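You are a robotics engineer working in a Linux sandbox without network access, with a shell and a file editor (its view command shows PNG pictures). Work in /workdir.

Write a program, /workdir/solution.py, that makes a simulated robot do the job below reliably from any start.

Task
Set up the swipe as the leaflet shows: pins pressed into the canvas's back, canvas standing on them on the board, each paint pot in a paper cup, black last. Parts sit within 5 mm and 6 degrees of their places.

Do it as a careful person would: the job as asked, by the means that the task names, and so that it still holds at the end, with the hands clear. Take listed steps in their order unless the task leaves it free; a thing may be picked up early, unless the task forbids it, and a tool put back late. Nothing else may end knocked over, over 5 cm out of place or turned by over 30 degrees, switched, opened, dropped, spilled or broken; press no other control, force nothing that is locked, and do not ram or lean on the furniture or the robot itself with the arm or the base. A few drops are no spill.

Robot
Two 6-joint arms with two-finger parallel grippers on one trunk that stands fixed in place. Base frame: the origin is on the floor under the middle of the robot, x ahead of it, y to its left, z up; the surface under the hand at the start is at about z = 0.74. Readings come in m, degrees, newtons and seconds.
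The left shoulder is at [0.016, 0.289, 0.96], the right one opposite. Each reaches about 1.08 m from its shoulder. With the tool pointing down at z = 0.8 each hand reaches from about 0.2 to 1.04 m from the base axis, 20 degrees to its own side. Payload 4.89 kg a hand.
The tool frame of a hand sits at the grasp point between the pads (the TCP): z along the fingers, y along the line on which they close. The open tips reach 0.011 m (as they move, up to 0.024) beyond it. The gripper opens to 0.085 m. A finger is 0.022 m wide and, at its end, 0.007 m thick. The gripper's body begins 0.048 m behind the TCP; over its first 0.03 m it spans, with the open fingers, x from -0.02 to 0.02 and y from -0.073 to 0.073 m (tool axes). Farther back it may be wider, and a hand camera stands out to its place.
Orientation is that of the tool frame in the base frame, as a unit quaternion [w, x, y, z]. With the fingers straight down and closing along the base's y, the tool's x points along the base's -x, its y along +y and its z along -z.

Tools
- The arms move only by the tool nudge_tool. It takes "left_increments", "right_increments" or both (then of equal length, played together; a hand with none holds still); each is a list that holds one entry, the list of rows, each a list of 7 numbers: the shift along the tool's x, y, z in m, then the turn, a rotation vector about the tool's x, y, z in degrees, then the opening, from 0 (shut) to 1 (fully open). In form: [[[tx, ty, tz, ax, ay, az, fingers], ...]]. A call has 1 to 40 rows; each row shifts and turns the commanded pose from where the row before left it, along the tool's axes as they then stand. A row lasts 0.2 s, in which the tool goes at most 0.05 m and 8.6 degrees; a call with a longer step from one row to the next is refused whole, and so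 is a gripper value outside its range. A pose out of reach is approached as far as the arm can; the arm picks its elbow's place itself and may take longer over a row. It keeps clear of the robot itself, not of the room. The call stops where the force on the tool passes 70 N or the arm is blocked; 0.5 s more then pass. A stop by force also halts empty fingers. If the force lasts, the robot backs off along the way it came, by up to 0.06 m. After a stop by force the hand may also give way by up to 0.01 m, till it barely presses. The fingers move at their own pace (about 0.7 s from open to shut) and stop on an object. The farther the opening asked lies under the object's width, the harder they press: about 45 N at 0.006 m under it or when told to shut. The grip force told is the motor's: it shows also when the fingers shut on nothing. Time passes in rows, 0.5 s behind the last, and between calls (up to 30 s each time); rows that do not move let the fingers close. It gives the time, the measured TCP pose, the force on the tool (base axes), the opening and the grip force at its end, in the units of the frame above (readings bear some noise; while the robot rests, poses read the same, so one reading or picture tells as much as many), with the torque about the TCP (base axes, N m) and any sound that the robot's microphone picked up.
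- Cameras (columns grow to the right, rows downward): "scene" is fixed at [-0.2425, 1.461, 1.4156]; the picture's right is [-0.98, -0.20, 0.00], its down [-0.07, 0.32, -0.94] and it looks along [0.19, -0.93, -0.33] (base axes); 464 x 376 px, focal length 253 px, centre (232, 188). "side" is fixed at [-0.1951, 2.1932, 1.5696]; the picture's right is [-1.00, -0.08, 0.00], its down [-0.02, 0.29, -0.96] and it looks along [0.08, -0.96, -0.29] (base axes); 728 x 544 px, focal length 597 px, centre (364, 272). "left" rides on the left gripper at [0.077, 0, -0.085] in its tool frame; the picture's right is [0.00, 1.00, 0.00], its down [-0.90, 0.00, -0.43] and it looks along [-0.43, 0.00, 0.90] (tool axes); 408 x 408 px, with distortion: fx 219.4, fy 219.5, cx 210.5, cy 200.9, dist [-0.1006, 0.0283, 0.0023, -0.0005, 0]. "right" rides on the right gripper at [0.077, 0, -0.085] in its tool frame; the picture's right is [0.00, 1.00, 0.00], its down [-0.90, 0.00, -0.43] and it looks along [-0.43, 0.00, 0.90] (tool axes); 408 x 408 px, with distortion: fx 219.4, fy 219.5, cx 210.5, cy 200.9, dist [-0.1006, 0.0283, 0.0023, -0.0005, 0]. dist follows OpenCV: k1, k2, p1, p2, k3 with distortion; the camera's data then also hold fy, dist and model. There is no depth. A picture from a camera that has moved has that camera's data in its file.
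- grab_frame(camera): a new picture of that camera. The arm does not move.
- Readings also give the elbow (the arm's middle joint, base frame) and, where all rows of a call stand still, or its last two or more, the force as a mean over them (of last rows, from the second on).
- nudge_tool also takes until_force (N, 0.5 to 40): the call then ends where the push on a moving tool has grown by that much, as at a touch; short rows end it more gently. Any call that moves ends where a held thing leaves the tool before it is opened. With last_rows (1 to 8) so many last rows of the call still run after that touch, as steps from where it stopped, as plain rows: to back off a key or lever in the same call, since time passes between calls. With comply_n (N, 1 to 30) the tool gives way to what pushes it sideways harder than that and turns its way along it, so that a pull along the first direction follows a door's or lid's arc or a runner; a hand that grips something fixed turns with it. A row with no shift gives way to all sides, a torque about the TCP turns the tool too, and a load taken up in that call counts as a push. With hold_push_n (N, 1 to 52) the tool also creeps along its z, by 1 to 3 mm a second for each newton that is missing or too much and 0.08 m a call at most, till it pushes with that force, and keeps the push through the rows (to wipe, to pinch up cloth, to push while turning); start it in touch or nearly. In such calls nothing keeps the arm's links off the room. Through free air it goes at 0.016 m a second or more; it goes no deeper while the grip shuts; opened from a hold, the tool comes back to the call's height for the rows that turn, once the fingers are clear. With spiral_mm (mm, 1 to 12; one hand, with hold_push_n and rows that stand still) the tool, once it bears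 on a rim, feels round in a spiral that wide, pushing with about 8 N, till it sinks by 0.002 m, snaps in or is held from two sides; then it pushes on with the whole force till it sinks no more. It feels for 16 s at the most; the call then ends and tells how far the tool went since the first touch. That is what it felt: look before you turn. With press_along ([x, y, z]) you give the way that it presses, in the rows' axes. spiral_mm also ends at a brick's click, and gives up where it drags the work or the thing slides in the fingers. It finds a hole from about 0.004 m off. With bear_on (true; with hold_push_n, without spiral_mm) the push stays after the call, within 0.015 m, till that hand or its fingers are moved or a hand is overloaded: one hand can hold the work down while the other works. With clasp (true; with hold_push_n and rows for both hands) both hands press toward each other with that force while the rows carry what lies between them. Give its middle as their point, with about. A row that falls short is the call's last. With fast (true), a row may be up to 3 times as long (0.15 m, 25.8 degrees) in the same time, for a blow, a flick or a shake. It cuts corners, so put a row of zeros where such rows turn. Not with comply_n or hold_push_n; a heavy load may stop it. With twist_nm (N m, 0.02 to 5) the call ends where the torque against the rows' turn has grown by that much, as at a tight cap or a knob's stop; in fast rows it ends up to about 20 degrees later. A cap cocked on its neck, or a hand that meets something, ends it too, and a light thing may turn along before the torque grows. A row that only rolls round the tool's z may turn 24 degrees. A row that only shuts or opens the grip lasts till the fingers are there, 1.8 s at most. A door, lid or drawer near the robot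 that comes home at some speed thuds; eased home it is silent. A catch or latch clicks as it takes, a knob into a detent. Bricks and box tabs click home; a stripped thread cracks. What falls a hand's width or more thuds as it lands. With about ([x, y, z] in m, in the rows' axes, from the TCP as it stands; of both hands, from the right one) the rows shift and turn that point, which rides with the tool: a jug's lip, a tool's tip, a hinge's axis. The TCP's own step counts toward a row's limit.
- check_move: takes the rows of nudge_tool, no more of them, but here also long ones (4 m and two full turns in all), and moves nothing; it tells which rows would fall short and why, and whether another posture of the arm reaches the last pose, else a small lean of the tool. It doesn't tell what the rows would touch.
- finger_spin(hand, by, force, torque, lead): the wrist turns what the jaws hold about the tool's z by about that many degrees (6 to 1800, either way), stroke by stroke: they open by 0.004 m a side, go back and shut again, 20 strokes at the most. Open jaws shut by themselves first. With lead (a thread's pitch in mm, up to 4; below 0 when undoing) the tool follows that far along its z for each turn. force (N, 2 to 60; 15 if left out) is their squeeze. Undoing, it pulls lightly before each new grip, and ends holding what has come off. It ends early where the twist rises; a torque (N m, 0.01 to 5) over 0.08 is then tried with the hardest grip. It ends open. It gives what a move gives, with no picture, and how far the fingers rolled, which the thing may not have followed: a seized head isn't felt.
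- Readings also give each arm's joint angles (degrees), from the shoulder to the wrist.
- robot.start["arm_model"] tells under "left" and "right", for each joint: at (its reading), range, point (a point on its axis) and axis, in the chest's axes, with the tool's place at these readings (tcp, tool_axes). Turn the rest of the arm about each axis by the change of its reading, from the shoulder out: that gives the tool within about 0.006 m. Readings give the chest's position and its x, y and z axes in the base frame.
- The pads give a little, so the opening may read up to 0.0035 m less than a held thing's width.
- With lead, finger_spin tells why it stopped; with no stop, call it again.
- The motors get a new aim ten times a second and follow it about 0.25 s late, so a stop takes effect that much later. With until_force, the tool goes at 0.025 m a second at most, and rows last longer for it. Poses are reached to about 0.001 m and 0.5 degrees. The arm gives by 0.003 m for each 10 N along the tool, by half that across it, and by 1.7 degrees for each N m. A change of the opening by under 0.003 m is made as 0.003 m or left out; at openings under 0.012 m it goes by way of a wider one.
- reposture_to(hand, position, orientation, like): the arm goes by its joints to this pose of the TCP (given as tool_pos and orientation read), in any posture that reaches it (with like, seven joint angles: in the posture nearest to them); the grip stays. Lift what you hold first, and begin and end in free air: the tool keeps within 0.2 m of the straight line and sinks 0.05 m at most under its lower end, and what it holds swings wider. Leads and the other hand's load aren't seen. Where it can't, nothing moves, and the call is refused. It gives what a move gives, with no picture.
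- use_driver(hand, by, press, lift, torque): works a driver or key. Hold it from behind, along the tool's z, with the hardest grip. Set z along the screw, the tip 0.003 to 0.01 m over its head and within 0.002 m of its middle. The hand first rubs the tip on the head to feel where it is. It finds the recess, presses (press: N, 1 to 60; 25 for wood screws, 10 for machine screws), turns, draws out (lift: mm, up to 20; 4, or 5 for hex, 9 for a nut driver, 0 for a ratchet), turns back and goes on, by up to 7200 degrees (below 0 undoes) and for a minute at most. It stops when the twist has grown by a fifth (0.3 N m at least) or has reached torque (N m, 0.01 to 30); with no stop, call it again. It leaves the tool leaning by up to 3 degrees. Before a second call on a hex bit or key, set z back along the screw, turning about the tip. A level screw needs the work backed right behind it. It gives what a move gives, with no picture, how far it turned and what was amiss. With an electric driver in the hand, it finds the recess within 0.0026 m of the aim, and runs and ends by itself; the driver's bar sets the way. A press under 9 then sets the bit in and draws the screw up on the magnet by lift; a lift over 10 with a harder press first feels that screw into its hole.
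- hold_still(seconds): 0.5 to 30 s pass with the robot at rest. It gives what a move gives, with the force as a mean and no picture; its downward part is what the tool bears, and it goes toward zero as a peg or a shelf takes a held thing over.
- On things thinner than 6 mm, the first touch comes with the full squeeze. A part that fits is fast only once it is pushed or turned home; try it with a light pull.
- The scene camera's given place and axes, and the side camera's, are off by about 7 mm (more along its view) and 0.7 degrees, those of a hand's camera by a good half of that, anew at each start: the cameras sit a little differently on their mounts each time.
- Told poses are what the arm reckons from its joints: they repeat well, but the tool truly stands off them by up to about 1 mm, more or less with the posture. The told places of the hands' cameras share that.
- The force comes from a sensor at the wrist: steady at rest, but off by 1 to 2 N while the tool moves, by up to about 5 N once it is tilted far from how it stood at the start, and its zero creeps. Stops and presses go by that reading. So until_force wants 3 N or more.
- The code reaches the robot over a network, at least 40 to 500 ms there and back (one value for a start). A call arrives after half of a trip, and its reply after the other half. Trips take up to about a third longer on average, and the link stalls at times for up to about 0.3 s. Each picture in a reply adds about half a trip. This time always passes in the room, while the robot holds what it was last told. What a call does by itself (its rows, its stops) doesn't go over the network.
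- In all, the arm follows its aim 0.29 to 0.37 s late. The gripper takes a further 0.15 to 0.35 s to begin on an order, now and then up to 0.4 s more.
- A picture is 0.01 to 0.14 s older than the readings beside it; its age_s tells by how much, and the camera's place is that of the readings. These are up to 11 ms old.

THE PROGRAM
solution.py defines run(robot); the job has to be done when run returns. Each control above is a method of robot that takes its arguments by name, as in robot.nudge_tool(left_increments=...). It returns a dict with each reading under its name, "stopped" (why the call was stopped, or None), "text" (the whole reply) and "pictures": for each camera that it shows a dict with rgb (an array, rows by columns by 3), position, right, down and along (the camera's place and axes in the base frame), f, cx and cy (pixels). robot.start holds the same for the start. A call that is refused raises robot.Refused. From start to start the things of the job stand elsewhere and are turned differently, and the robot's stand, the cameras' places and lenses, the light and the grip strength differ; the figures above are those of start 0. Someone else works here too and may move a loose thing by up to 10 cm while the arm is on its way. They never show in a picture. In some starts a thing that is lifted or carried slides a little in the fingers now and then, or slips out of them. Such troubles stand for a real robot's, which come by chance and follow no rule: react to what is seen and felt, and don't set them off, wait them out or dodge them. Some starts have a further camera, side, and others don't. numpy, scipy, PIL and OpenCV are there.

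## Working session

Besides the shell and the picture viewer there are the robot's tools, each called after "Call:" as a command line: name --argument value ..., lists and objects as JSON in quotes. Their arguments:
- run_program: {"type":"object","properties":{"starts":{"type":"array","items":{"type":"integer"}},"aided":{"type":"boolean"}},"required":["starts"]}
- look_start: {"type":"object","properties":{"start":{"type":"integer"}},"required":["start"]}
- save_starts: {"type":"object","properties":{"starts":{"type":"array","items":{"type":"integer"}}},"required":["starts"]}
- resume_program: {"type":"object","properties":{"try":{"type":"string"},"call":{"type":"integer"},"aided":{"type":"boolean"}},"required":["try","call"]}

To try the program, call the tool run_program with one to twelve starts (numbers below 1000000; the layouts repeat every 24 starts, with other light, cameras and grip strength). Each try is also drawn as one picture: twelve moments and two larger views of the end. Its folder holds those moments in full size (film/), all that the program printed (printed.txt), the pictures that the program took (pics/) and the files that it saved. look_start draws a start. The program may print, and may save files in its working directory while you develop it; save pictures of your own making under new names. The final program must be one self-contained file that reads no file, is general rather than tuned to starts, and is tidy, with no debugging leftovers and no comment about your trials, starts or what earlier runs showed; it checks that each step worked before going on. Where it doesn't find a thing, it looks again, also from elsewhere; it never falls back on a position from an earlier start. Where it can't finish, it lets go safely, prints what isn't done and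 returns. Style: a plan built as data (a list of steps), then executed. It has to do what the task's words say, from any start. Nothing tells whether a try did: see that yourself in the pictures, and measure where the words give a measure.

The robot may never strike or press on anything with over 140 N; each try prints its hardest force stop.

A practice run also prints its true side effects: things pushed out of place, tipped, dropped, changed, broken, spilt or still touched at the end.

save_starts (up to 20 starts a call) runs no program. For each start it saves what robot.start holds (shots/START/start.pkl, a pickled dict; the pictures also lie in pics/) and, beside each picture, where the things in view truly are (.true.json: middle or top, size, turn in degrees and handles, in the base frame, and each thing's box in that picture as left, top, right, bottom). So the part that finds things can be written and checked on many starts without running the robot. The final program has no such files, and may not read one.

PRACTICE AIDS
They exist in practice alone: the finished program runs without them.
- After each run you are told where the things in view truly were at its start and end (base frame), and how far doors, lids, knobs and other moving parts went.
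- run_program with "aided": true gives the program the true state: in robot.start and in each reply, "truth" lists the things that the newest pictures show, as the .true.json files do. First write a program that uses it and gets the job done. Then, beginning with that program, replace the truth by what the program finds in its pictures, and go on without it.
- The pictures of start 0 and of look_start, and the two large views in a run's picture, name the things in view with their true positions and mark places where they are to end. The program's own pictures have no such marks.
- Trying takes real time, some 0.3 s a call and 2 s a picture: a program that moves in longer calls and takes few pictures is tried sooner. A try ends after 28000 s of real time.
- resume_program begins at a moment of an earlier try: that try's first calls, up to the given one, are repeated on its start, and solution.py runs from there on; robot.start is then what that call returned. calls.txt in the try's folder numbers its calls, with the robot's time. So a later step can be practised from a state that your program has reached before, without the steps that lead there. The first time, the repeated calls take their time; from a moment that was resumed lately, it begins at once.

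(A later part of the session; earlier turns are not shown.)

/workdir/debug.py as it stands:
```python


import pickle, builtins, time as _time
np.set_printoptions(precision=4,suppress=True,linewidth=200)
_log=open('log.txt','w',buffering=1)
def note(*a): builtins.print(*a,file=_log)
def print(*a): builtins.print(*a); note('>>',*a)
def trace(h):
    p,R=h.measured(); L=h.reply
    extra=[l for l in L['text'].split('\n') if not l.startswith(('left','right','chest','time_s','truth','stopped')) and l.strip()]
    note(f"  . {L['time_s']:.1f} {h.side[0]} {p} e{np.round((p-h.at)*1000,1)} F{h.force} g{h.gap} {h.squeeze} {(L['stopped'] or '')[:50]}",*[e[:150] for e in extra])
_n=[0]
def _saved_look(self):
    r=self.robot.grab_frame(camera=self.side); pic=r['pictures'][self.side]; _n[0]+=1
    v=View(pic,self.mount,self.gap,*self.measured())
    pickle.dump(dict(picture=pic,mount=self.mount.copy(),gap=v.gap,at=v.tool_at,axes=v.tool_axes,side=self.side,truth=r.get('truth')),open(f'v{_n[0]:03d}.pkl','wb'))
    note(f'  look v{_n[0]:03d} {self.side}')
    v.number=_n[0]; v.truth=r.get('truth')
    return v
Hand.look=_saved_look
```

```bash
cd /workdir && cat src/g_steps.py
```

```text
# ---------------------------------------------------------------- the work

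RESTS = {"left": np.array([0.5, 0.55, 1.05]), "right": np.array([0.5, -0.55, 1.05])}
# Where the cameras search: points of the table, with the hand's yaw and lean.
VANTAGES = [(0.78, 0.15, 0, 6), (0.8, 0.38, 0, 6), (0.98, 0.3, 0, 20), (0.98, 0.0, 0, 20), (0.72, 0.3, 0, -6), (0.72, 0.0, 0, -6),
            (0.85, 0.5, -60, 10), (0.85, 0.2, 60, 10), (0.85, 0.2, -70, 10)]
TUNING_VIEWS = [(0.3, 0, 0), (0.3, 85, -5), (0.3, -85, -5), (0.28, 0, 28)]
HOVER = 0.035
HANDOVER = np.array([0.745, 0.0, TABLE + 0.125])
TURNOVER = np.array([0.7, 0.0, TABLE + 0.25])
CANVAS_TILT, CANVAS_BITE = 6.0, 0.02


class Job:
    def __init__(self, robot):
        self.left, self.right = self.hands = Hand(robot, "left"), Hand(robot, "right")
        self.scene = Scene()
        self.tuned = []
        self.holder = self.held = self.style = None
        self.canvas_grip = {}

    # ------------------------------------------------------------ getting about

    def rest(self, hand):
        if np.linalg.norm(hand.at - RESTS[hand.side]) > 0.02:
            hand.travel(RESTS[hand.side], facing(0), OVERHEAD)

    def use(self, hand):
        """Gives a hand the table to itself."""
        self.rest(self.right if hand is self.left else self.left)
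        return hand

    def hand_near(self, point):
        return self.use(self.holder or (self.left if point[1] > self.scene.board[1] + 0.05 else self.right))

    def move_over(self, hand, at, axes):
        """Travels to a pose, just high enough to pass over all that stands near the way."""
        prisms = self.scene.prisms()
        way = at_height(np.linspace(hand.at, at, 12), TABLE)
        tops = [prism[6] for prism in prisms if clearance(way, prism[None]).min() < 0.16]
        hand.travel(at, axes, max([TABLE + 0.02, *tops]) + 0.018, upright=self.held is not None and self.held.kind != "pin")

    def overlook(self, hand, target, distance, yaw=0.0, lean=0.0):
        if not len(hand.load):
            hand.opening = FULL_GAP
        return hand.peer(at_height(target, TABLE), distance, yaw, lean)

    def search(self, hand, take_in, found, what, first=None):
        """Looks over a hand's side of the table, from one place after the other, till something is found."""
        side = MIRROR[hand.side][1]
        vantages = [(x, self.scene.board[1] / 2 + side * (y + 0.1 * (side < 0)), side * yaw, lean) for x, y, yaw, lean in VANTAGES]
        for x, y, yaw, lean in ([] if first is None else [(*first[:2], 0, 4)]) + vantages:
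            if found():
                return
            take_in(self.overlook(self.use(hand), [x, y], 0.42, yaw, lean), np.array([x, y]))
        if not found():
            raise Trouble(f"{what} not found")

    def take_in_left(self, view, around):
        scene = self.scene
        scene.note_canvas(view, scene.note_pins(view), around, 0.36)
        scene.note_block(view, around, 0.25)

    def take_in_right(self, view, around):
        self.scene.note_cups_and_pots(view, around, 0.36)

    def inspect(self, thing):
        """A thing as a near look shows it, with its neighbours brought up to date."""
        hand = self.hand_near(thing.at)
        for yaw, lean in ((0, 4), (-50 * MIRROR[hand.side][1], 0)):
            view = self.overlook(hand, thing.at, 0.22 + thing.at[2] - TABLE, yaw, lean)
            if thing.kind == "pin":
                found = self.scene.note_pins(view)
                self.scene.note_block(view, thing.at, 0.2)
            else:
                found = self.scene.note_cups_and_pots(view, thing.at, 0.16)
            alike = [new for new in found if (new.kind, new.colour) == (thing.kind, thing.colour)]
            if alike and min(apart(new.at, thing.at) for new in alike) < 0.12:
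                new = min(alike, key=lambda new: apart(new.middle, thing.middle))
                if thing in self.scene.things:
                    self.scene.things.remove(thing)
                if apart(new.middle, thing.middle) > 0.03:
                    raise Trouble(f"the {thing.kind} is no longer where it was")
                return new
        self.scene.things.remove(thing)
        raise Trouble(f"the {thing.kind} is no longer where it was")

    # ------------------------------------------------------------ getting ready

    def tune_camera(self, hand):
        """Finds the board, and from several views of it how the hand's camera sits on its mount."""
        scene = self.scene
        self.use(hand)
        for y in (0.0, 0.3, -0.3):
            if scene.board is None:
                seen = see_board(self.overlook(hand, [0.82, y], 0.45, 0, 6), [0.82, y], 0.4)
                scene.board = seen and seen[0]
        if scene.board is None:
            raise Trouble("the board is not found")
        sightings = []
        for distance, yaw, lean in TUNING_VIEWS:
            middle = placed(scene.board, [0, 0.04])
            view = self.overlook(hand, middle, distance, yaw, lean)
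            seen = see_board(view, middle, 0.24)
            if seen:
                scene.board = seen[0]
                sightings.append((view, seen[1]))
        if len(sightings) < 3:
            scene.board = None
            raise Trouble("the board was seen too seldom")
        mount, frame, error = tune_mount(sightings, scene.board)
        note("   mount", hand.side, mount, frame, error)
        if error > 0.6:
            raise Trouble("the views of the board disagree")
        hand.mount[:], scene.board = mount, frame
        self.tuned.append(hand)

    def find_board(self, hand):
        """Looks for the board again; what is on it goes along."""
        scene, old = self.scene, self.scene.board
        for yaw, lean in ((0, 6), (40, 15), (-40, 15)):
            middle = placed(old, [0, 0.07])
            view = self.overlook(hand, middle, 0.4, yaw, lean)
            if scene.confirm_board(view):
                return
            filled = see_pots(view, SEATED["pot"], middle, 0.3) + see_cups(view, SEATED["cup"], middle, 0.3)
            seen = see_board(view, middle, 0.3, filled)
            if seen:
                aboard = [thing for kind in ("cup", "pot") for k in range(len(WELLS)) if (thing := scene.seated(kind, k))]
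                scene.board = seen[0]
                for thing in aboard:
                    thing.at[:2] = placed(scene.board, WELLS[apart(placed(old, WELLS), thing.at).argmin()])
                if scene.standing is not None:
                    scene.standing = scene.board.copy()
                return
        raise Trouble("the board is not found")

    def find_canvas(self, hand):
        """Looks at the canvas that lies on its face."""
        scene = self.scene
        for distance, yaw, lean in ((0.32, -75, 0), (0.4, 0, 4), (0.4, 70, 0), (0.5, -50, 0)):
            view = self.overlook(hand, scene.lying, distance, yaw, lean)
            if scene.note_canvas(view, scene.note_pins(view), scene.lying, 0.3):
                scene.note_block(view, scene.lying, 0.25)
                return
        scene.lying = None
        raise Trouble("the canvas is no longer where it was")

    # ------------------------------------------------------------ small things

    def holding(self):
        hand, style = self.holder, self.style
        return hand.squeeze > 0.5 if self.held.kind == "cup" else hand.gap > min(style.closing + 0.001, style.width - 0.004) and hand.squeeze > 5

    def in_hand(self):
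        """The held thing in the base frame."""
        at, axes = self.holder.measured()
        return Thing(self.held.kind, at + axes @ self.held.at, axes @ self.held.axis, self.held.colour, self.held.score)

    def hold(self, thing):
        at, axes = self.holder.measured()
        self.held = Thing(thing.kind, (thing.at - at) @ axes, thing.axis @ axes, thing.colour, thing.score)
        self.holder.load = self.held.rings().reshape(-1, 3)

    def check_hold(self, view):
        """Sees how the held thing sits in the fingers now."""
        if not self.holding():
            raise Trouble(f"the {self.held.kind} has slipped out")
        thing, axes = self.in_hand(), self.holder.measured()[1]
        best = thing.refit(view, leeway([0.002, 0.0005, 0.002], [1, 4, 1], axes), 0.004)
        if best.score < 0.7:
            grip = thing.at + thing.axis * self.style.station
            for turn, slide in itertools.product((0, -15, 15, -30, 30), (0, 0.006)):
                axis = turn_by(axes[:, 1] * turn) @ thing.axis
                guess = Thing(thing.kind, grip - axis * self.style.station - UP * slide, axis, thing.colour)
                fit = guess.refit(view, leeway([0.003, 0.0005, 0.003], [1, 8, 1], axes), 0.006)
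                if fit.score > best.score + 0.08:
                    best = fit
        note("   in hand", (best.at - thing.at) @ axes * 1000, turn_of(turn_onto(thing.axis, best.axis)) @ axes, round(best.score, 2))
        if best.score > 0.45:
            self.hold(best)
        return self.in_hand()

    def pick(self, thing, grasp):
        hand, style = self.use(grasp.hand), grasp.style
        hand.opening = style.opening
        self.move_over(hand, grasp.at + UP * HOVER, grasp.axes)
        exact = thing.refit(hand.look(), leeway([0.002, 0.002, 0], [0, 0, 5]), 0.004)
        note("   hover", thing.kind, (exact.at - thing.at) * 1000, angle_between(exact.axis, thing.axis), round(exact.score, 2))
        if exact.score < 0.5:
            raise Trouble(f"the {thing.kind} is no longer where it was")
        turn = turn_onto(thing.axis, exact.axis)
        hand.arrive(exact.at + turn @ (grasp.at - thing.at) + UP * HOVER, turn @ grasp.axes, 0.001)
        if hand.feel(-UP * HOVER, 5) and hand.measured()[0][2] > grasp.at[2] + 0.0015:
            raise Trouble(f"the fingers met something on their way to the {thing.kind}")
        hand.fingers(style.closing)
        if style.skews != (0,):
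            across = hand.axes[:, 1] * np.sign(hand.axes[:, 1] @ exact.axis)
            axis = across if 90 in style.skews else unit(exact.axis - across * (across @ exact.axis))
            exact = Thing(thing.kind, exact.middle - axis * PIN_BODY / 2, axis)
        self.holder, self.style = hand, style
        self.hold(exact)
        if not self.holding():
            raise Trouble(f"the fingers missed the {thing.kind}")
        self.scene.things.remove(thing)

    def placing(self, goal):
        """The tool pose that brings the held thing to a goal."""
        hand = self.holder
        places, axes, costs, ways = placings(self.scene, Grasp(hand, self.style, *hand.measured(), 0), self.in_hand(), goal)
        costs += np.abs(wrap(np.arange(len(costs)) * 10.0)) / (50 if apart(hand.at, goal.at) < 0.06 else 400)
        if not goal.upright and goal.score:
            costs += 5 * (1 - ways @ goal.axis) ** 0.5
        if not np.isfinite(costs.min()):
            raise Trouble(f"there is no room to put the {goal.kind} down")
        return places[costs.argmin()], axes[costs.argmin()]

    def let_go(self):
        """Opens the fingers, lifts them clear and gives the thing that they held."""
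        hand, thing = self.holder, self.in_hand()
        hand.fingers(max(hand.gap, 2 * OUTLINES[thing.kind][0, 1]) + 0.011)
        self.holder = self.held = None
        hand.load = np.zeros((0, 3))
        self.scene.things.append(thing)
        hand.shift(UP * HOVER, 0.012)
        return thing

    def lay_down(self, goal):
        """Leaves the held thing on the table."""
        hand = self.holder
        at, axes = self.placing(goal)
        self.move_over(hand, at + UP * 0.025, axes)
        if self.style.skews == (0,):
            self.check_hold(hand.look())
            at, axes = self.placing(goal)
            hand.arrive(at + UP * 0.02, axes, 0.002)
        hand.feel(UP * (at[2] - hand.measured()[0][2] - (0.002 if goal.kind == "cup" else 0.008)), 4, 0.003)
        thing = self.let_go()
        thing.at, thing.axis = goal.at, goal.axis
        return thing

    def fetch(self, thing, goal):
        """Picks a thing up so that it can go to its goal, moving it to a better place first if it has to."""
        for _ in range(4):
            thing = self.inspect(thing)
            grasp = direct_grasp(self.scene, self.hands, thing, goal)
            station = way_station(self.scene, self.hands, thing, goal) if grasp is None or grasp.cost > 9 else None
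            note("   plan", thing, grasp and (grasp.hand.side, grasp.style, grasp.cost), station and (station[0], station[1].hand.side, station[1].style, station[2]))
            if grasp and not (station and station[0] < grasp.cost):
                return self.pick(thing, grasp)
            if not station:
                raise Trouble(f"there is no way to take the {thing.kind}")
            self.pick(thing, station[1])
            thing = self.lay_down(station[2])
        raise Trouble(f"the {thing.kind} doesn't come to lie right")

    # ------------------------------------------------------------ pins

    def pins_seated(self):
        return 0 if self.scene.lying is None else sum(self.scene.seated("pin", k) is not None for k in range(len(HOLES)))

    def press_pin(self):
        scene = self.scene
        self.search(self.left, self.take_in_left, lambda: scene.lying is not None and len(scene.all("pin")) >= len(HOLES), "canvas or pins")
        free = [k for k in range(len(HOLES)) if not scene.seated("pin", k)]
        if not free or not scene.loose("pin"):
            return
        k = max(free, key=lambda k: apart(scene.home("pin", k).at, SHOULDER))
        goal = scene.home("pin", k)
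        costs = {pin: getattr(direct_grasp(scene, self.hands, pin, goal), "cost", 20) - 5 * pin.score for pin in scene.loose("pin")}
        self.fetch(min(costs, key=costs.get), goal)
        for _ in range(3):
            if self.push_pin(k):
                self.find_canvas(self.hand_near(scene.lying))
                return
        raise Trouble("the pin doesn't go in")

    def push_pin(self, k):
        """Aims the held pin at a hole and presses it in; tells whether it went home."""
        hand, scene = self.holder, self.scene
        needle = PIN_LENGTH - PIN_BODY
        for _ in range(4):
            goal = scene.home("pin", k)
            at, axes = self.placing(goal)
            self.move_over(hand, at + UP * (needle + 0.012), axes)
            view = hand.look()
            pin = self.check_hold(view)
            marks = find_marks(view, "hole", CANVAS_BACK, goal.at, 0.008, 0.25, 1)
            hole = fit_hole(view, marks[0]) if len(marks) else None
            note("   hole", marks, hole, goal.at)
            if hole is None:
                self.find_canvas(hand)
            elif angle_between(pin.axis, -UP) < 4:
                break
        else:
            raise Trouble("the pin can't be aimed at its hole")

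        # A touch beside the hole tells how far along its line of sight the needle's tip is.
        at, axes = view.tool_at, view.tool_axes
        tip = pin.at + pin.axis * PIN_LENGTH
        eye, sight = (view.eye - at) @ axes, unit(tip - view.eye) @ axes
        beside = hole + 0.013 * heading(scene.lying[2]) * -CORNERS[k, 0]
        hand.go(hand.at + beside + UP * 0.006 - tip, pace=0.01)
        if not hand.feel(-UP * 0.014, 4, 0.0015):
            raise Trouble("the needle didn't meet the canvas")
        at, axes = hand.measured()
        eye, sight = at + axes @ eye, axes @ sight
        touch = eye + sight * (CANVAS_BACK - eye[2]) / sight[2]
        note("   touch", (touch - self.in_hand().at - self.in_hand().axis * PIN_LENGTH) * 1000)
        at = at + hole - touch
        hand.shift(UP * 0.006, 0.01)
        hand.arrive(at + UP * 0.004, axes, 0.0003)
        for force in (28, 38):
            hand.feel(-UP * 0.04, force, 0.002)
            depth = at[2] - hand.measured()[0][2]
            note("   depth", depth, (hand.measured()[0] - at) * 1000)
            if depth > needle - 0.0015:
                pin = self.let_go()
                pin.at, pin.axis = goal.at, goal.axis
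                return True
            if depth < 0.004:
                break
        hand.shift(UP * (depth + 0.012), 0.005)
        return False

    # ------------------------------------------------------------ canvas

    def hold_canvas(self, hand, at, axes):
        """Notes where the canvas is in a hand; its z points out of its back."""
        tool_at, tool_axes = hand.measured()
        self.canvas_grip[hand] = (at - tool_at) @ tool_axes, tool_axes.T @ axes
        corners = np.vstack([lattice(*[[-1, 1]] * 3) * CANVAS_BOX, at_height(HOLES, CANVAS_BOX[2] + PIN_BODY)])
        hand.load = self.canvas_grip[hand][0] + corners @ self.canvas_grip[hand][1].T

    def drop_canvas(self, hand):
        del self.canvas_grip[hand]
        hand.load = np.zeros((0, 3))

    def canvas_pose(self, hand):
        (at, axes), (offset, turn) = hand.measured(), self.canvas_grip[hand]
        return at + axes @ offset, axes @ turn

    def tool_for_canvas(self, hand, at, axes):
        offset, turn = self.canvas_grip[hand]
        return at - axes @ turn.T @ offset, axes @ turn.T

    def grip_canvas(self, hand, width, at, axes):
        hand.fingers(width - 0.012)
        if abs(hand.gap - width + 0.002) > 0.003:
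            hand.fingers(width + 0.025)
            raise Trouble("the fingers missed the canvas")
        self.hold_canvas(hand, at, axes)

    def lift_canvas(self):
        """The left hand takes the canvas by a long bar and holds it out with that bar on the far side."""
        hand, scene = self.use(self.left), self.scene
        self.find_canvas(hand)
        frame, style, options = scene.lying, Style(0, 0.005, CANVAS_BAR + 0.015, 0, CANVAS_BAR), []
        middle = at_height(frame, TABLE + CANVAS_BOX[2])
        for bar, half, lean in itertools.product((-1, 1), (0, 180), (-20, -10, 0, 10, 20)):
            axes, turn = facing(frame[2] + half, lean), rot("z", -90 * bar - frame[2])
            at = grip_place(Thing("bar", at_height(placed(frame, [0, bar * (CANVAS_HALF[1] - CANVAS_BAR / 2)]), CANVAS_BACK - 0.006), UP), style, axes)
            out = HANDOVER + turn @ (at - middle), turn @ axes
            cost = pose_costs(scene.prisms(), hand, at[None], axes[None], style.opening, 0.1)[0]
            cost += pose_costs(scene.prisms(), hand, out[0][None], out[1][None], style.opening, HOVER)[0] + abs(lean) / 20
            options.append((cost, at, axes, out))
        cost, at, axes, out = min(options, key=lambda option: option[0])
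        if not np.isfinite(cost):
            raise Trouble("there is no way to take the canvas")
        hand.opening = style.opening
        self.move_over(hand, at + UP * 0.06, axes)
        seen, share = fit_slab(hand.look(), CANVAS_BOX, frame, CANVAS_BACK, 0.003)
        note("   canvas hover", seen - frame, share, cost)
        if share < 0.45 or apart(seen, frame) > 0.004:
            raise Trouble("the canvas is no longer where it was")
        hand.arrive(at + UP * 0.025, axes, 0.001)
        if hand.feel(-UP * 0.025, 5) and hand.measured()[0][2] > at[2] + 0.002:
            raise Trouble("the fingers met something on their way to the canvas")
        self.grip_canvas(hand, CANVAS_BAR, middle, rot("z", frame[2]))
        scene.things = [thing for thing in scene.things if thing.kind != "pin"]
        scene.lying = None
        hand.shift(UP * 0.02, 0.01)
        hand.travel(*out, HANDOVER[2] - CANVAS_BOX[2] - 0.005, upright=True)

    def edge_grip(self, at, axes, roll):
        """The right hand's pose on the near long edge of the canvas."""
        ahead = axes[:, 1] * np.sign(axes[0, 1])
        normal = axes[:, 2] * np.sign(axes[2, 2]) * roll
        return at + ahead * (CANVAS_BITE - CANVAS_HALF[1] - tip_reach(CANVAS_THICK)), np.column_stack([np.cross(normal, ahead), normal, ahead])

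    def hand_canvas_over(self):
        left, right = self.left, self.right
        at, axes = self.canvas_pose(left)
        grip, level = self.edge_grip(at, axes, 1)
        right.opening = 0.055
        right.travel(grip + [-0.09, -0.22, 0.1], level, OVERHEAD)
        right.follow([(grip + [-0.09, 0, 0.05], level)])
        seen = fit_box(right.look(), CANVAS_BOX, at, axes, leeway([0.004, 0.002, 0.004], [1, 6, 1], axes), 0.012)
        note("   handover", (seen[0] - at) * 1000, turn_of(seen[1] @ axes.T), seen[2])
        if seen[2] > 0.5:
            at, axes = seen[:2]
        grip, level = self.edge_grip(at, axes, 1)
        right.go(grip - level[:, 2] * 0.04, level)
        if right.feel(level[:, 2] * 0.04, 5):
            right.shift(-level[:, 2] * 0.04)
            raise Trouble("the fingers met the canvas's edge")
        self.grip_canvas(right, CANVAS_THICK, at, axes)
        left.fingers(CANVAS_BAR + 0.015)
        self.drop_canvas(left)
        left.shift(UP * 0.07, 0.02)
        left.travel(RESTS["left"], facing(0), left.at[2] - 0.03)

    def turn_canvas_over(self):
        hand = self.right
        rolls = [(TURNOVER, facing(0, 90) @ rot("z", roll)) for roll in (90, 45, 0, -45, -90)]
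        hand.follow([rolls[0], None, *rolls[1:]])

    def canvas_over_spots(self):
        """The canvas's pose, face up and tipped forward, with its far pins in their spots."""
        board = self.scene.board
        toe = np.array([0, HOLES[-1, 1] + PIN_OUTLINE[0, 1], -CANVAS_BOX[2] - PIN_BODY])
        tipped = rot("z", board[2]) @ rot("x", -CANVAS_TILT)
        at = at_height(placed(board, toe[:2]), SPOT_FLOOR) - tipped @ toe
        axes = self.canvas_pose(self.right)[1]
        return at, max((tipped @ rot(axis, 180) for axis in "xy"), key=lambda flipped: np.trace(flipped.T @ axes))

    def watch_board(self, yaw=0.0):
        return self.overlook(self.left, placed(self.scene.board, [0, 0.02]), 0.38, yaw, 4)

    def set_canvas_down(self):
        hand, scene = self.right, self.scene
        at, axes = self.tool_for_canvas(hand, *self.canvas_over_spots())
        hand.follow([(at_height(at, max(hand.at[2], at[2] + 0.015)), axes), None, (at + UP * 0.015, axes)], 0.03)
        for _ in range(4):
            view = self.watch_board()
            if not scene.confirm_board(view):
                hand.shift(UP * 0.04)
                self.find_board(self.left)
                view = self.watch_board()
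            at, axes = self.canvas_pose(hand)
            seen = fit_box(view, CANVAS_BOX, at, axes, leeway([0.006, 0.006, 0.0007], [0.5, 0.5, 4], axes), 0.015)
            note("   canvas in hand", (seen[0] - at) * 1000, turn_of(seen[1] @ axes.T), seen[2])
            if seen[2] < 0.5:
                raise Trouble("the canvas is not seen in the fingers")
            self.hold_canvas(hand, *seen[:2])
            at, axes = self.tool_for_canvas(hand, *self.canvas_over_spots())
            moved = apart(hand.measured()[0], at) + 0.15 * np.radians(np.linalg.norm(turn_of(axes @ hand.measured()[1].T)))
            hand.arrive(at + UP * 0.012, axes)
            if moved < 0.006:
                break
        hand.feel(-UP * 0.018, 4, 0.002)
        note("   canvas down", (hand.measured()[0] - at) * 1000)
        hand.fingers(0.05)
        self.drop_canvas(hand)
        scene.standing = scene.board.copy()
        hand.shift(-heading(bearing(axes[:, 2])) * 0.05, 0.01)
        hand.shift(UP * 0.1)

    def look_at_canvas(self):
        """Sees where the canvas stands on the board."""
        scene = self.scene
        for yaw in (0, -50):
            view = self.watch_board(yaw)
            if not scene.confirm_board(view):
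                self.find_board(self.left)
            frame, share = fit_slab(view, CANVAS_BOX, scene.standing, CANVAS_FACE, 0.01)
            note("   standing", frame, scene.board, share)
            if share < 0.55:
                frame = see_slab(view, "pale", CANVAS_BOX, CANVAS_FACE, scene.standing, 0.15)
            if frame is not None:
                scene.standing = np.array([*frame[:2], scene.board[2] + wrap(frame[2] - scene.board[2], 180)])
                return
        scene.standing = None
        raise Trouble("the canvas is not seen on the board")

    def canvas_stands(self):
        scene = self.scene
        return scene.standing is not None and apart(placed(scene.standing, HOLES), placed(scene.board, HOLES)).max() < 0.0035

    def stand_canvas(self):
        self.lift_canvas()
        self.hand_canvas_over()
        self.turn_canvas_over()
        self.set_canvas_down()
        self.look_at_canvas()

    # ------------------------------------------------------------ cups and pots

    def fill_well(self, kind, k, colour=""):
        """Puts a cup into a well, or the pot of a colour into the cup there."""
        scene = self.scene

        def stock():
            return [thing for thing in scene.loose(kind) if thing.colour == colour]

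        self.search(self.right, self.take_in_right, lambda: len(scene.all("cup")) >= len(WELLS) and stock()
                    and {pot.colour for pot in scene.all("pot")} >= set(LEAFLET_ORDER), "cups or pots")
        goal = scene.home(kind, k)
        costs = {thing: getattr(direct_grasp(scene, self.hands, thing, goal), "cost", 20) - 5 * thing.score for thing in stock()}
        self.fetch(min(costs, key=costs.get), goal)
        hand = self.holder
        for _ in range(3):
            at, axes = self.placing(scene.home(kind, k))
            self.move_over(hand, at + UP * RISES[kind], axes)
            view = hand.look()
            thing = self.check_hold(view)
            if not scene.confirm_board(view):
                self.find_board(hand)
                continue
            if angle_between(thing.axis, -UP) > 5:
                continue
            at, axes = self.placing(scene.home(kind, k))
            hand.arrive(at + UP * 0.065, axes, 0.001)
            hand.feel(-UP * (0.067 if kind == "cup" else 0.075), 4)
            note("   down", (hand.measured()[0] - at) * 1000)
            if hand.measured()[0][2] < at[2] + 0.005:
                scene.things.remove(self.let_go())
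                view = self.overlook(hand, goal.at, 0.28, bearing(goal.at - SHOULDER * MIRROR[hand.side]), 8)
                scene.note_cups_and_pots(view, goal.at, 0.2)
                return
        raise Trouble(f"the {kind} doesn't go into its place")

    # ------------------------------------------------------------ after a trouble

    def recover(self):
        """Leaves the hands empty and clear of the table."""
        if self.held and self.holding():
            scene, thing = self.scene, self.in_hand()
            spots = free_spots(scene, thing, thing.at)
            for spot in spots[:-1]:
                goal = resting(thing, spot)
                if np.isfinite(placings(scene, Grasp(self.holder, self.style, *self.holder.measured(), 0), thing, goal)[2].min()):
                    break
            self.lay_down(goal)
        self.holder = self.held = None
        for hand in self.hands:
            hand.load = np.zeros((0, 3))
            if hand.at[2] < OVERHEAD:
                hand.shift(UP * HOVER, 0.015)

    def clear_hands(self):
        for hand in self.hands:
            self.rest(hand)

    def hands_clear(self):
        return all(np.linalg.norm(hand.at - RESTS[hand.side]) < 0.02 for hand in self.hands)
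```

```bash
cd /workdir && cat build.sh && sh build.sh && python3 -c "import ast;ast.parse(open('solution.py').read())"
```

```text
cd /workdir; cat src/*.py debug.py ${1:-/dev/null} > solution.py; python -c "import ast;ast.parse(open('solution.py').read())"
```

Call:
run_program --starts '[1]' --aided true

```text
start 1: the program crashed; ended at 380 s after 132 calls; force stops 0; side effects: pour pin is still touched; picture: runs/016_start1/film.png
truly, at the start (base frame, m): narrow canvas middle [0.912, 0.281, 0.751], turned 1.0 degrees; small paper cup middle [0.714, -0.229, 0.768], turned 6.0 degrees; green paint pot middle [1.036, -0.112, 0.778], turned 39.0 degrees; small paper cup middle [0.726, -0.312, 0.768], turned 7.0 degrees; magenta paint pot middle [1.031, -0.314, 0.778], turned -4.0 degrees; small paper cup middle [0.798, -0.425, 0.768], turned 97.0 degrees; teal paint pot middle [0.901, -0.229, 0.778], turned 2.0 degrees; small paper cup middle [0.799, -0.224, 0.768], turned -1.0 degrees; violet paint pot middle [0.917, -0.432, 0.778], turned 38.0 degrees; small paper cup middle [0.862, -0.314, 0.768], turned 15.0 degrees; black paint pot middle [0.943, -0.315, 0.778], turned 5.0 degrees; blue push pin middle [0.695, 0.217, 0.752], turned -163.0 degrees; blue push pin middle [0.688, 0.384, 0.752], turned -139.0 degrees; blue push pin middle [0.895, 0.472, 0.752], turned -107.0 degrees; blue push pin middle [1.062, 0.419, 0.752], turned 52.0 degrees; pouring board middle [0.846, 0.01, 0.757], turned -90.0 degrees
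truly, at the end (base frame, m): narrow canvas middle [0.863, 0.312, 0.969], turned -11.0 degrees; small paper cup middle [0.714, -0.229, 0.768], turned 6.0 degrees; green paint pot middle [1.036, -0.112, 0.778], turned 39.0 degrees; small paper cup middle [0.726, -0.312, 0.768], turned 7.0 degrees; magenta paint pot middle [1.031, -0.314, 0.778], turned -4.0 degrees; small paper cup middle [0.798, -0.425, 0.768], turned 97.0 degrees; teal paint pot middle [0.901, -0.229, 0.778], turned 2.0 degrees; small paper cup middle [0.799, -0.224, 0.768], turned -1.0 degrees; violet paint pot middle [0.917, -0.432, 0.778], turned 38.0 degrees; small paper cup middle [0.862, -0.314, 0.768], turned 15.0 degrees; black paint pot middle [0.943, -0.315, 0.778], turned 5.0 degrees; blue push pin middle [0.806, 0.318, 0.884], turned 131.0 degrees; blue push pin middle [0.895, 0.278, 1.109], turned -27.0 degrees; blue push pin middle [0.895, 0.472, 0.752], turned -107.0 degrees; blue push pin middle [0.714, 0.279, 0.752], turned -112.0 degrees; pin block middle [0.851, 0.424, 0.75], turned -99.0 degrees
pin 1 pressed into the canvas: the pin can't be aimed at its hole
pin 1 pressed into the canvas: the canvas is no longer where it was
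Traceback (most recent call last):
  File "solution.py", line 1665, in run
    step.do()
    ~~~~~~~^^
  File "solution.py", line 1356, in press_pin
    if self.push_pin(k):
       ~~~~~~~~~~~~~^^^
  File "solution.py", line 1375, in push_pin
    self.find_canvas(hand)
    ~~~~~~~~~~~~~~~~^^^^^^
  File "solution.py", line 1230, in find_canvas
    raise Trouble("the canvas is no longer where it was")
<run_path>.Trouble: the canvas is no longer where it was

During handling of the above exception, another exception occurred:

Traceback (most recent call last):
  File "solution.py", line 1668, in run
    job.recover()
    ~~~~~~~~~~~^^
  File "solution.py", line 1617, in recover
    self.lay_down(goal)
    ~~~~~~~~~~~~~^^^^^^
  File "solution.py", line 1314, in lay_down
    at, axes = self.placing(goal)
               ~~~~~~~~~~~~^^^^^^
  File "solution.py", line 1298, in placing
    raise Trouble(f"there is no room to put the {goal.kind} down")
<run_path>.Trouble: there is no room to put the pin down
```

```bash
cd /workdir; ls runs/016_start1 | head -60 | tr '\n' ' '; cut -c1-170 runs/016_start1/log.txt | head -170
```

```text
calls.txt film film.png log.txt pics printed.txt solution.py v001.pkl v002.pkl v003.pkl v004.pkl v005.pkl v006.pkl v007.pkl v008.pkl v009.pkl v010.pkl v011.pkl v012.pkl v013.pkl v014.pkl v015.pkl v016.pkl v017.pkl v018.pkl v019.pkl v020.pkl v021.pkl v022.pkl v023.pkl v024.pkl v025.pkl v026.pkl v027.pkl v028.pkl v029.pkl v030.pkl v031.pkl v032.pkl v033.pkl v034.pkl v035.pkl v036.pkl v037.pkl v038.pkl v039.pkl v040.pkl v041.pkl v042.pkl v043.pkl == STEP right camera tuned on the board
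  . 4.1 l [0.4996 0.5499 1.0499] e[-0.4 -0.1 -0.1] F[ 0.5 -0.2 -0.3] g0.0851 0.0 
  . 7.9 r [0.7812 0.0002 1.0955] e[-0.   0.2 -0.6] F[-0.7  0.1  0.2] g0.0851 0.0 
  look v001 right
  . 12.1 r [ 0.8531 -0.0003  0.9512] e[-0.5  0.5 -0.2] F[-0.1  0.   0.6] g0.0851 0.0 
  look v002 right
  . 17.7 r [0.8197 0.0369 0.9482] e[-0.1  0.8 -0.6] F[ 0.3 -0.3  0.3] g0.0851 0.1 
  look v003 right
  . 26.0 r [ 0.8469 -0.0328  0.9472] e[ 0.2  0.7 -0.3] F[-0.4  0.   0.6] g0.0851 0.1 
  look v004 right
  . 31.5 r [0.7751 0.009  0.9213] e[-0.4  0.6 -0.3] F[-0.5 -0.5  1.1] g0.0851 0.0 
  look v005 right
   mount right [-0.0006 -0.0022  0.0046 -0.0933  0.3336  0.1325] [  0.8007   0.0088 -90.1498] 0.23245360177711233
== STEP left camera tuned on the board
  . 38.1 r [ 0.5001 -0.5494  1.0486] e[ 0.1  0.6 -1.4] F[-0.2  0.3  0.3] g0.0851 0.0 
  . 43.8 l [0.8517 0.0154 0.9511] e[-0.7 -0.1 -0.4] F[-0.1  0.6  0.5] g0.0851 0.1 
  look v006 left
  . 49.3 l [0.8431 0.0505 0.9475] e[-0.8 -0.3  0. ] F[ 0.  -0.4  0.1] g0.0851 0.0 
  look v007 left
  . 57.5 l [ 0.8196 -0.0196  0.9487] e[-0.7  0.2  0. ] F[-0.2  0.3  0.4] g0.0851 0.1 
  look v008 left
  . 63.0 l [0.7725 0.011  0.9215] e[-0.9  0.7 -0.1] F[ 0.1 -0.6  1.7] g0.0851 0.1 
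  look v009 left
   mount left [ 0.004   0.0009 -0.0051 -0.1025 -0.2713 -0.3945] [  0.8008   0.0097 -89.9401] 0.1463310252300687
== STEP pin 1 pressed into the canvas
  . 67.2 l [0.749  0.1547 1.067 ] e[-0.5 -0.2 -0.2] F[ 0.2 -0.1 -0.2] g0.0851 0.2 
  look v010 left
   slab warm [0.8467 0.4005 0.2256] 0.88 1.0
  . 73.0 l [0.7686 0.3849 1.0676] e[-0.9  0.   0.4] F[-0.2  0.2  0.1] g0.0851 0.0 
  look v011 left
  . 77.4 l [0.6953 0.3958 0.8841] e[-0.9  0.1  0.2] F[-0.1  0.2  0.5] g0.0851 0.1 
  look v012 left
   plan Thing(kind='pin', at=array([0.6692, 0.3958, 0.7501]), axis=array([ 0.8398, -0.5358,  0.0872]), colour='', score=0.7751733706843469) ('left', Style(station=0.003, 
  . 86.0 l [0.662  0.4006 0.8007] e[-1.1  0.9  0.4] F[ 0.2 -0.4  3.6] g0.0381 0.1 
  look v013 left
   hover pin [ 0.3492 -0.49    0.    ] 1.3593442284520114 0.62
  . 88.3 l [0.6636 0.3997 0.7997] e[-1.1  1.2 -0.2] F[ 0.2 -0.5  3.6] g0.0381 0.1 
  . 91.3 l [0.6637 0.3995 0.7649] e[-1.  1.  0.] F[ 0.  -0.2  3.9] g0.0381 0.1 
  . 93.8 l [0.6637 0.3995 0.7649] e[-1.  1.  0.] F[ 0.  -0.2  3.7] g0.0199 27.2 
  . 100.9 l [1.0354 0.246  0.8239] e[-0.9  0.6  0. ] F[-0.1 -1.1  2. ] g0.0199 27.3 
  look v014 left
   in hand [-0.5445  0.0055  0.5371] [-0.1406 -0.1372  0.1401] 0.92
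   hole [[1.0515 0.2472 0.762  0.9995]] [1.0517 0.247  0.762 ] [1.0515 0.2472 0.793 ]
  . 103.4 l [1.022  0.2446 0.8177] e[-1.4  0.5 -0.1] F[ 0.3 -0.7  2.1] g0.0199 27.2 
  . 105.9 l [1.022  0.2446 0.8119] e[-1.4  0.5  8.1] F[ 0.3 -0.5  3. ] g0.0199 26.9 stopped in row 8 (left hand): the force on the too
   touch [ 0.2611  0.0194 -0.1116]
  . 107.6 l [1.0219 0.2445 0.8174] e[-0.1 -0.1 -0.5] F[ 0.2 -1.1  2.3] g0.0199 27.5 
  . 109.4 l [1.0352 0.2446 0.8161] e[ 0.  -0.5 -0.3] F[ 0.4 -0.5  1.6] g0.0199 27.4 
  . 111.0 l [1.0348 0.2459 0.8162] e[-0.3  0.5  0. ] F[ 0.3 -0.6  2.2] g0.0199 27.8 
  . 112.7 l [1.0353 0.2448 0.8152] e[-0.1  0.3 -0.7] F[ 0.1 -0.6  2.1] g0.0199 27.2 
  . 118.3 l [1.0359 0.2446 0.7907] e[ 0.5  0.1 14.8] F[-0.1  0.5 23. ] g0.0196 26.7  heard: snap
   depth 0.021200000000000108 [  0.8071  -0.3605 -21.2   ]
  . 121.1 l [1.0364 0.2446 0.7908] e[ 1.   0.1 14.9] F[ 0.4 -0.9  2.2] g0.0305 0.1 
  . 123.1 l [1.0346 0.2445 0.8107] e[-0.8  0.  -0.2] F[ 0.4 -0.8  1.8] g0.0305 0.1 
  . 128.3 l [0.9172 0.2601 0.9702] e[-0.4 -0.1  0.1] F[0.3 0.1 0. ] g0.0851 0.0 
  look v015 left
== STEP pin 1 pressed into the canvas
  . 134.2 l [0.7225 0.1951 0.8846] e[-0.4  0.1  0.7] F[ 0.4  0.2 -0.2] g0.0851 0.1 
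  look v016 left
   plan Thing(kind='pin', at=array([0.6952, 0.1946, 0.7501]), axis=array([-0.0122,  0.9961,  0.0872]), colour='', score=0.7871360983167376) ('left', Style(station=0.003, 
  . 142.5 l [0.6946 0.1874 0.8019] e[-0.7  0.1  1.6] F[ 0.8 -0.2 -1.4] g0.0381 0.0 
  look v017 left
   hover pin [-0.1767  0.4248  0.    ] 0.5281732168276069 0.74
  . 144.7 l [0.6952 0.1874 0.7998] e[-0.6 -0.3  1.1] F[ 0.6 -0.2 -1.4] g0.0381 0.0 
  . 147.8 l [0.6956 0.1873 0.7648] e[-0.2 -0.4  1.1] F[ 0.1 -0.4 -1.6] g0.0381 0.1 
  . 150.3 l [0.6956 0.1873 0.7648] e[-0.2 -0.4  1.1] F[ 0.2 -0.8 -1.7] g0.0196 27.8 
  . 157.3 l [1.0395 0.2574 0.8239] e[-0.7  0.3 -0.5] F[ 0.2 -0.6  3.1] g0.0196 27.3 
  look v018 left
   in hand [-0.9615  0.199   0.6098] [-0.3119  0.1686  0.3111] 0.81
   hole [] None [1.0516 0.247  0.793 ]
  . 162.8 l [0.9173 0.2595 0.9698] e[-0.4 -0.6 -0.3] F[ 0.1  0.3 -0.5] g0.0196 26.7 
  look v019 left
  . 168.9 l [1.0587 0.257  0.8298] e[-0.5  0.1  5.7] F[-3.2 -0.5 13.2] g0.0196 27.6 
  look v020 left
   in hand [-0.2974  0.2368  0.7903] [-0.2933 -0.0979  0.2958] 0.92
   hole [] None [1.0739 0.2496 0.793 ]
  . 174.1 l [0.9227 0.2609 0.9696] e[-0.5 -0.1 -0.6] F[-0.1  0.   0.4] g0.0196 27.0 
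  look v021 left
  . 179.8 l [1.0655 0.2553 0.83  ] e[-1.5  0.7  5.5] F[-2.8 -0.5 11.5] g0.0196 27.6 
  look v022 left
   in hand [-0.1983 -0.0366  0.5249] [ 0.0971 -0.7035 -0.0812] 0.88
   hole [[1.0847 0.2536 0.762  0.883 ]] [1.0859 0.2545 0.762 ] [1.0827 0.2476 0.793 ]
  . 182.2 l [1.0564 0.2612 0.8249] e[-1.2  0.3 11.8] F[-4.3  0.1 22. ] g0.0196 27.5 
  . 184.0 l [1.0567 0.2619 0.8228] e[-0.9  1.  23.7] F[-1.9 -0.6  5.1] g0.0196 27.1 stopped in row 4 (left hand): the force on the too
   touch [ 22.033  -10.4942 -10.2513]
  . 185.6 l [1.0567 0.2612 0.8279] e[ 0.  -0.7 -0.9] F[-1.  -0.1  2.6] g0.0196 27.1 
  . 187.4 l [1.0472 0.2727 0.8273] e[ 0.3 -0.7 -0.4] F[-0.2 -1.   3.3] g0.0196 27.4 
  . 189.0 l [1.0472 0.2725 0.8271] e[ 0.6 -1.  -0.1] F[ 0.  -1.1  3.6] g0.0196 26.5 
  . 190.7 l [1.0468 0.2732 0.8266] e[ 0.5 -0.5 -0.3] F[-0.2 -0.8  2.9] g0.0196 26.9 
  . 196.3 l [1.0456 0.2736 0.7944] e[-0.7 -0.1  7.5] F[-1.8 -0.4 15.4] g0.0196 26.9 
   depth 0.02839999999999998 [ -1.2886   0.8734 -28.4   ]
  . 198.3 l [1.0455 0.2736 0.7935] e[-0.8 -0.1  6.6] F[ 0.  -0.5  3.9] g0.0305 0.1 
  . 200.4 l [1.0459 0.2728 0.8211] e[-0.4 -0.9 -0.8] F[-0.2 -0.5  2.5] g0.0305 0.1 
  . 205.2 l [0.9332 0.2572 0.9706] e[ 1.2 -1.9  0.4] F[0.2 0.3 0.3] g0.0851 0.0 
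  look v023 left
== STEP pin 1 pressed into the canvas
  . 210.9 l [1.0476 0.411  0.8824] e[-0.4 -1.3  0. ] F[ 0.1 -0.2  1.7] g0.0851 0.0 
  look v024 left
   plan Thing(kind='pin', at=array([1.0827, 0.4115, 0.7501]), axis=array([-0.9337,  0.3474,  0.0872]), colour='', score=0.7867969052266266) None (np.float64(11.1715282736
  . 220.2 l [1.0713 0.4145 0.8017] e[-1.6 -0.6 -0.7] F[ 0.3 -0.1  2.7] g0.0375 0.2 
  look v025 left
   hover pin [-1.0203 -0.0746  0.    ] 0.4635953722170157 0.76
  . 222.5 l [1.0723 0.4155 0.8025] e[-1.2 -0.2 -0.5] F[-0.2  0.1  2. ] g0.0375 0.0 
  . 225.5 l [1.072  0.4153 0.7672] e[-1.5 -0.4 -0.8] F[ 0.3 -0.3  2.8] g0.0375 0.2 
  . 227.9 l [1.072  0.4153 0.7673] e[-1.5 -0.4 -0.7] F[0.3 0.  2.6] g0.0199 32.1 
  . 236.9 l [0.6858 0.2798 0.7963] e[-0.8 -3.   4. ] F[ 0.2  0.7 -1.6] g0.0199 31.6 
  . 238.2 l [0.6858 0.2799 0.7964] e[-0.8 -2.9  4.1] F[ 0.   0.6 -1.5] g0.0199 31.7 
  look v026 left
   in hand [0. 0. 0.] [-0.  0.  0.] 0.0
  . 240.5 l [0.6869 0.2835 0.7875] e[-0.5 -2.2  4.3] F[ 0.5  0.3 -1.8] g0.0199 31.2 
  . 243.2 l [0.6871 0.2834 0.767 ] e[-0.3 -2.3 12. ] F[ 0.2  0.5 -1. ] g0.0199 31.2 stopped in row 9 (left hand): the force on the too
  . 244.8 l [0.687  0.2834 0.767 ] e[-0.1  0.   0. ] F[ 0.   0.4 -1.4] g0.0305 0.0 
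  . 246.9 l [0.6873 0.2835 0.8017] e[ 0.2  0.1 -0.3] F[ 0.4  0.7 -2.1] g0.0305 0.1 
  . 251.3 l [0.7059 0.2898 0.884 ] e[0.3 0.2 0.1] F[-0.2  0.7  0.1] g0.0851 0.0 
  look v027 left
   plan Thing(kind='pin', at=array([0.6783, 0.2892, 0.7501]), axis=array([ 0.7694, -0.6328,  0.0872]), colour='', score=0.7649914660761434) ('left', Style(station=0.003, 
  . 259.9 l [0.6729 0.2941 0.8004] e[0.2 0.3 0.1] F[-0.1 -0.1  3.7] g0.0375 0.0 
  look v028 left
   hover pin [-0.1671  0.0735  0.    ] 0.9675533839581454 0.75
  . 262.1 l [0.6729 0.2942 0.8003] e[0.5 0.5 0.1] F[ 0.1 -0.3  3.6] g0.0375 0.0 
  . 265.2 l [0.6719 0.2938 0.7648] e[-0.5  0.1 -0.4] F[-0.1  0.3  3.8] g0.0375 0.1 
  . 267.6 l [0.6724 0.2939 0.7651] e[-0.   0.2 -0.1] F[0.3 0.1 4.1] g0.0196 31.4 
  . 276.2 l [1.0792 0.2532 0.8403] e[ 0.3  0.6 16.3] F[-1.2 -1.  27.3] g0.0196 31.2 
  look v029 left
   in hand [-2.0309 -0.1204 -0.2506] [ 0.3053  0.5924 -0.3035] 0.78
   hole [] None [1.0906 0.2424 0.793 ]
  . 281.2 l [0.9247 0.2592 0.9688] e[ 0.2  0.7 -0.3] F[ 0.1 -0.3 -0.2] g0.0196 30.5 
  look v030 left
  . 286.6 l [1.0748 0.2498 0.8279] e[-0.5  0.9  5.6] F[-2.7  0.4 11.9] g0.0196 30.4 
  look v031 left
   in hand [-0.4851 -0.1349  0.545 ] [ 0.2306 -0.2953 -0.2337] 0.74
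   hole [[1.0919 0.2464 0.762  0.8282]] None [1.0909 0.2424 0.793 ]
  . 291.6 l [0.9247 0.2592 0.9695] e[-0.1  0.8  0.4] F[ 0.3  0.5 -0.4] g0.0196 31.3 
  look v032 left
  . 297.4 l [1.0803 0.2445 0.8281] e[-0.2  1.2  5.7] F[-2.9  0.1  9.6] g0.0196 31.2 
  look v033 left
   in hand [-1.5452  0.0623  2.1697] [-0.0673  4.4366  0.129 ] 0.85
   hole [[1.0996 0.2454 0.762  0.8929]] [1.1005 0.2458 0.762 ] [1.0976 0.2394 0.793 ]
  . 301.3 l [1.0783 0.2484 0.8266] e[-0.4  1.1  5.3] F[-2.3  0.6 10.2] g0.0196 30.7 
  look v034 left
   in hand [ 0.1879 -0.055   0.5403] [ 0.1182 -0.5413 -0.1436] 0.62
   hole [[1.0996 0.2444 0.762  0.9048]] None [1.0976 0.2394 0.793 ]
  . 306.7 l [0.9317 0.2573 0.9692] e[-0.   0.8  0.1] F[0.3 0.  0.2] g0.0196 30.4 
  look v035 left
>> pin 1 pressed into the canvas: the pin can't be aimed at its hole
  . 312.3 l [0.7343 0.2638 0.7951] e[-0.2  0.3 -0.2] F[ 0.   0.9 -1.8] g0.0196 31.1 
  look v036 left
   in hand [-0.0218  0.1351  0.0418] [-0.0963 -0.4426  0.1026] 0.79
  . 314.6 l [0.7342 0.2637 0.7901] e[-0.6  0.7 -0.3] F[ 0.5  0.1 -2. ] g0.0196 30.7 
  . 317.7 l [0.7344 0.263  0.7664] e[-0.4  0.   3.8] F[ 0.1  0.6 -0.7] g0.0196 30.7 stopped in row 11 (left hand): the force on the to
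  . 319.3 l [0.7348 0.2628 0.767 ] e[ 0.4 -0.2  0.6] F[ 0.8  1.5 -0.6] g0.03 0.1 
  . 321.4 l [0.7344 0.2629 0.8009] e[ 0.  -0.1 -0.5] F[ 0.5  0.3 -2.9] g0.0305 0.0 
  . 323.5 l [0.7348 0.263  0.8361] e[ 0.4  0.  -0.3] F[ 0.6  0.4 -2.6] g0.0305 0.0 
== STEP pin 1 pressed into the canvas
  . 328.8 l [1.0755 0.237  0.8717] e[ 0.5  0.5 -0.2] F[-0.1 -0.5  1.9] g0.0851 0.1 
  look v037 left
   plan Thing(kind='pin', at=array([1.1037, 0.2361, 0.793 ]), axis=array([-0., -0., -1.]), colour='', score=0.7949106947580973) ('left', Style(station=0.003, depth=0.0088
  . 337.4 l [1.0957 0.2418 0.8393] e[ 0.9  0.6 -0.6] F[-0.5 -0.2  3.3] g0.0381 0.0 
  look v038 left
   hover pin [-0.0401  0.1738  0.    ] 1.0319091111962571e-29 0.97
  . 339.6 l [1.0946 0.2415 0.8405] e[0.7 0.6 0. ] F[-0.1 -0.2  2.8] g0.0381 0.0 
  . 342.7 l [1.0945 0.2413 0.8056] e[0.6 0.4 0.1] F[-0.1 -0.5  3.3] g0.0381 0.1 
  . 345.2 l [1.0944 0.2412 0.8056] e[0.5 0.3 0.1] F[-0.3 -0.5  3.3] g0.0196 31.6 
  . 348.2 l [1.0947 0.2423 0.8303] e[ 0.8  0.6 -0.3] F[ 0.4 -0.5  2.4] g0.0196 31.7 
  look v039 left
   in hand [0. 0. 0.] [ 0. -0.  0.] 0.0
   hole [[1.0991 0.2418 0.762  0.4276]] None [1.1031 0.2368 0.793 ]
  . 357.8 l [0.9505 0.2542 0.9581] e[ 0.9  0.4 -0.4] F[ 0.3 -0.3 -0.5] g0.0204 31.8 
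  . 360.1 l [0.9388 0.2553 0.969 ] e[ 1.3  0.5 -0.1] F[ 0.3  0.  -0.8] g0.0204 31.7 
  look v040 left
```

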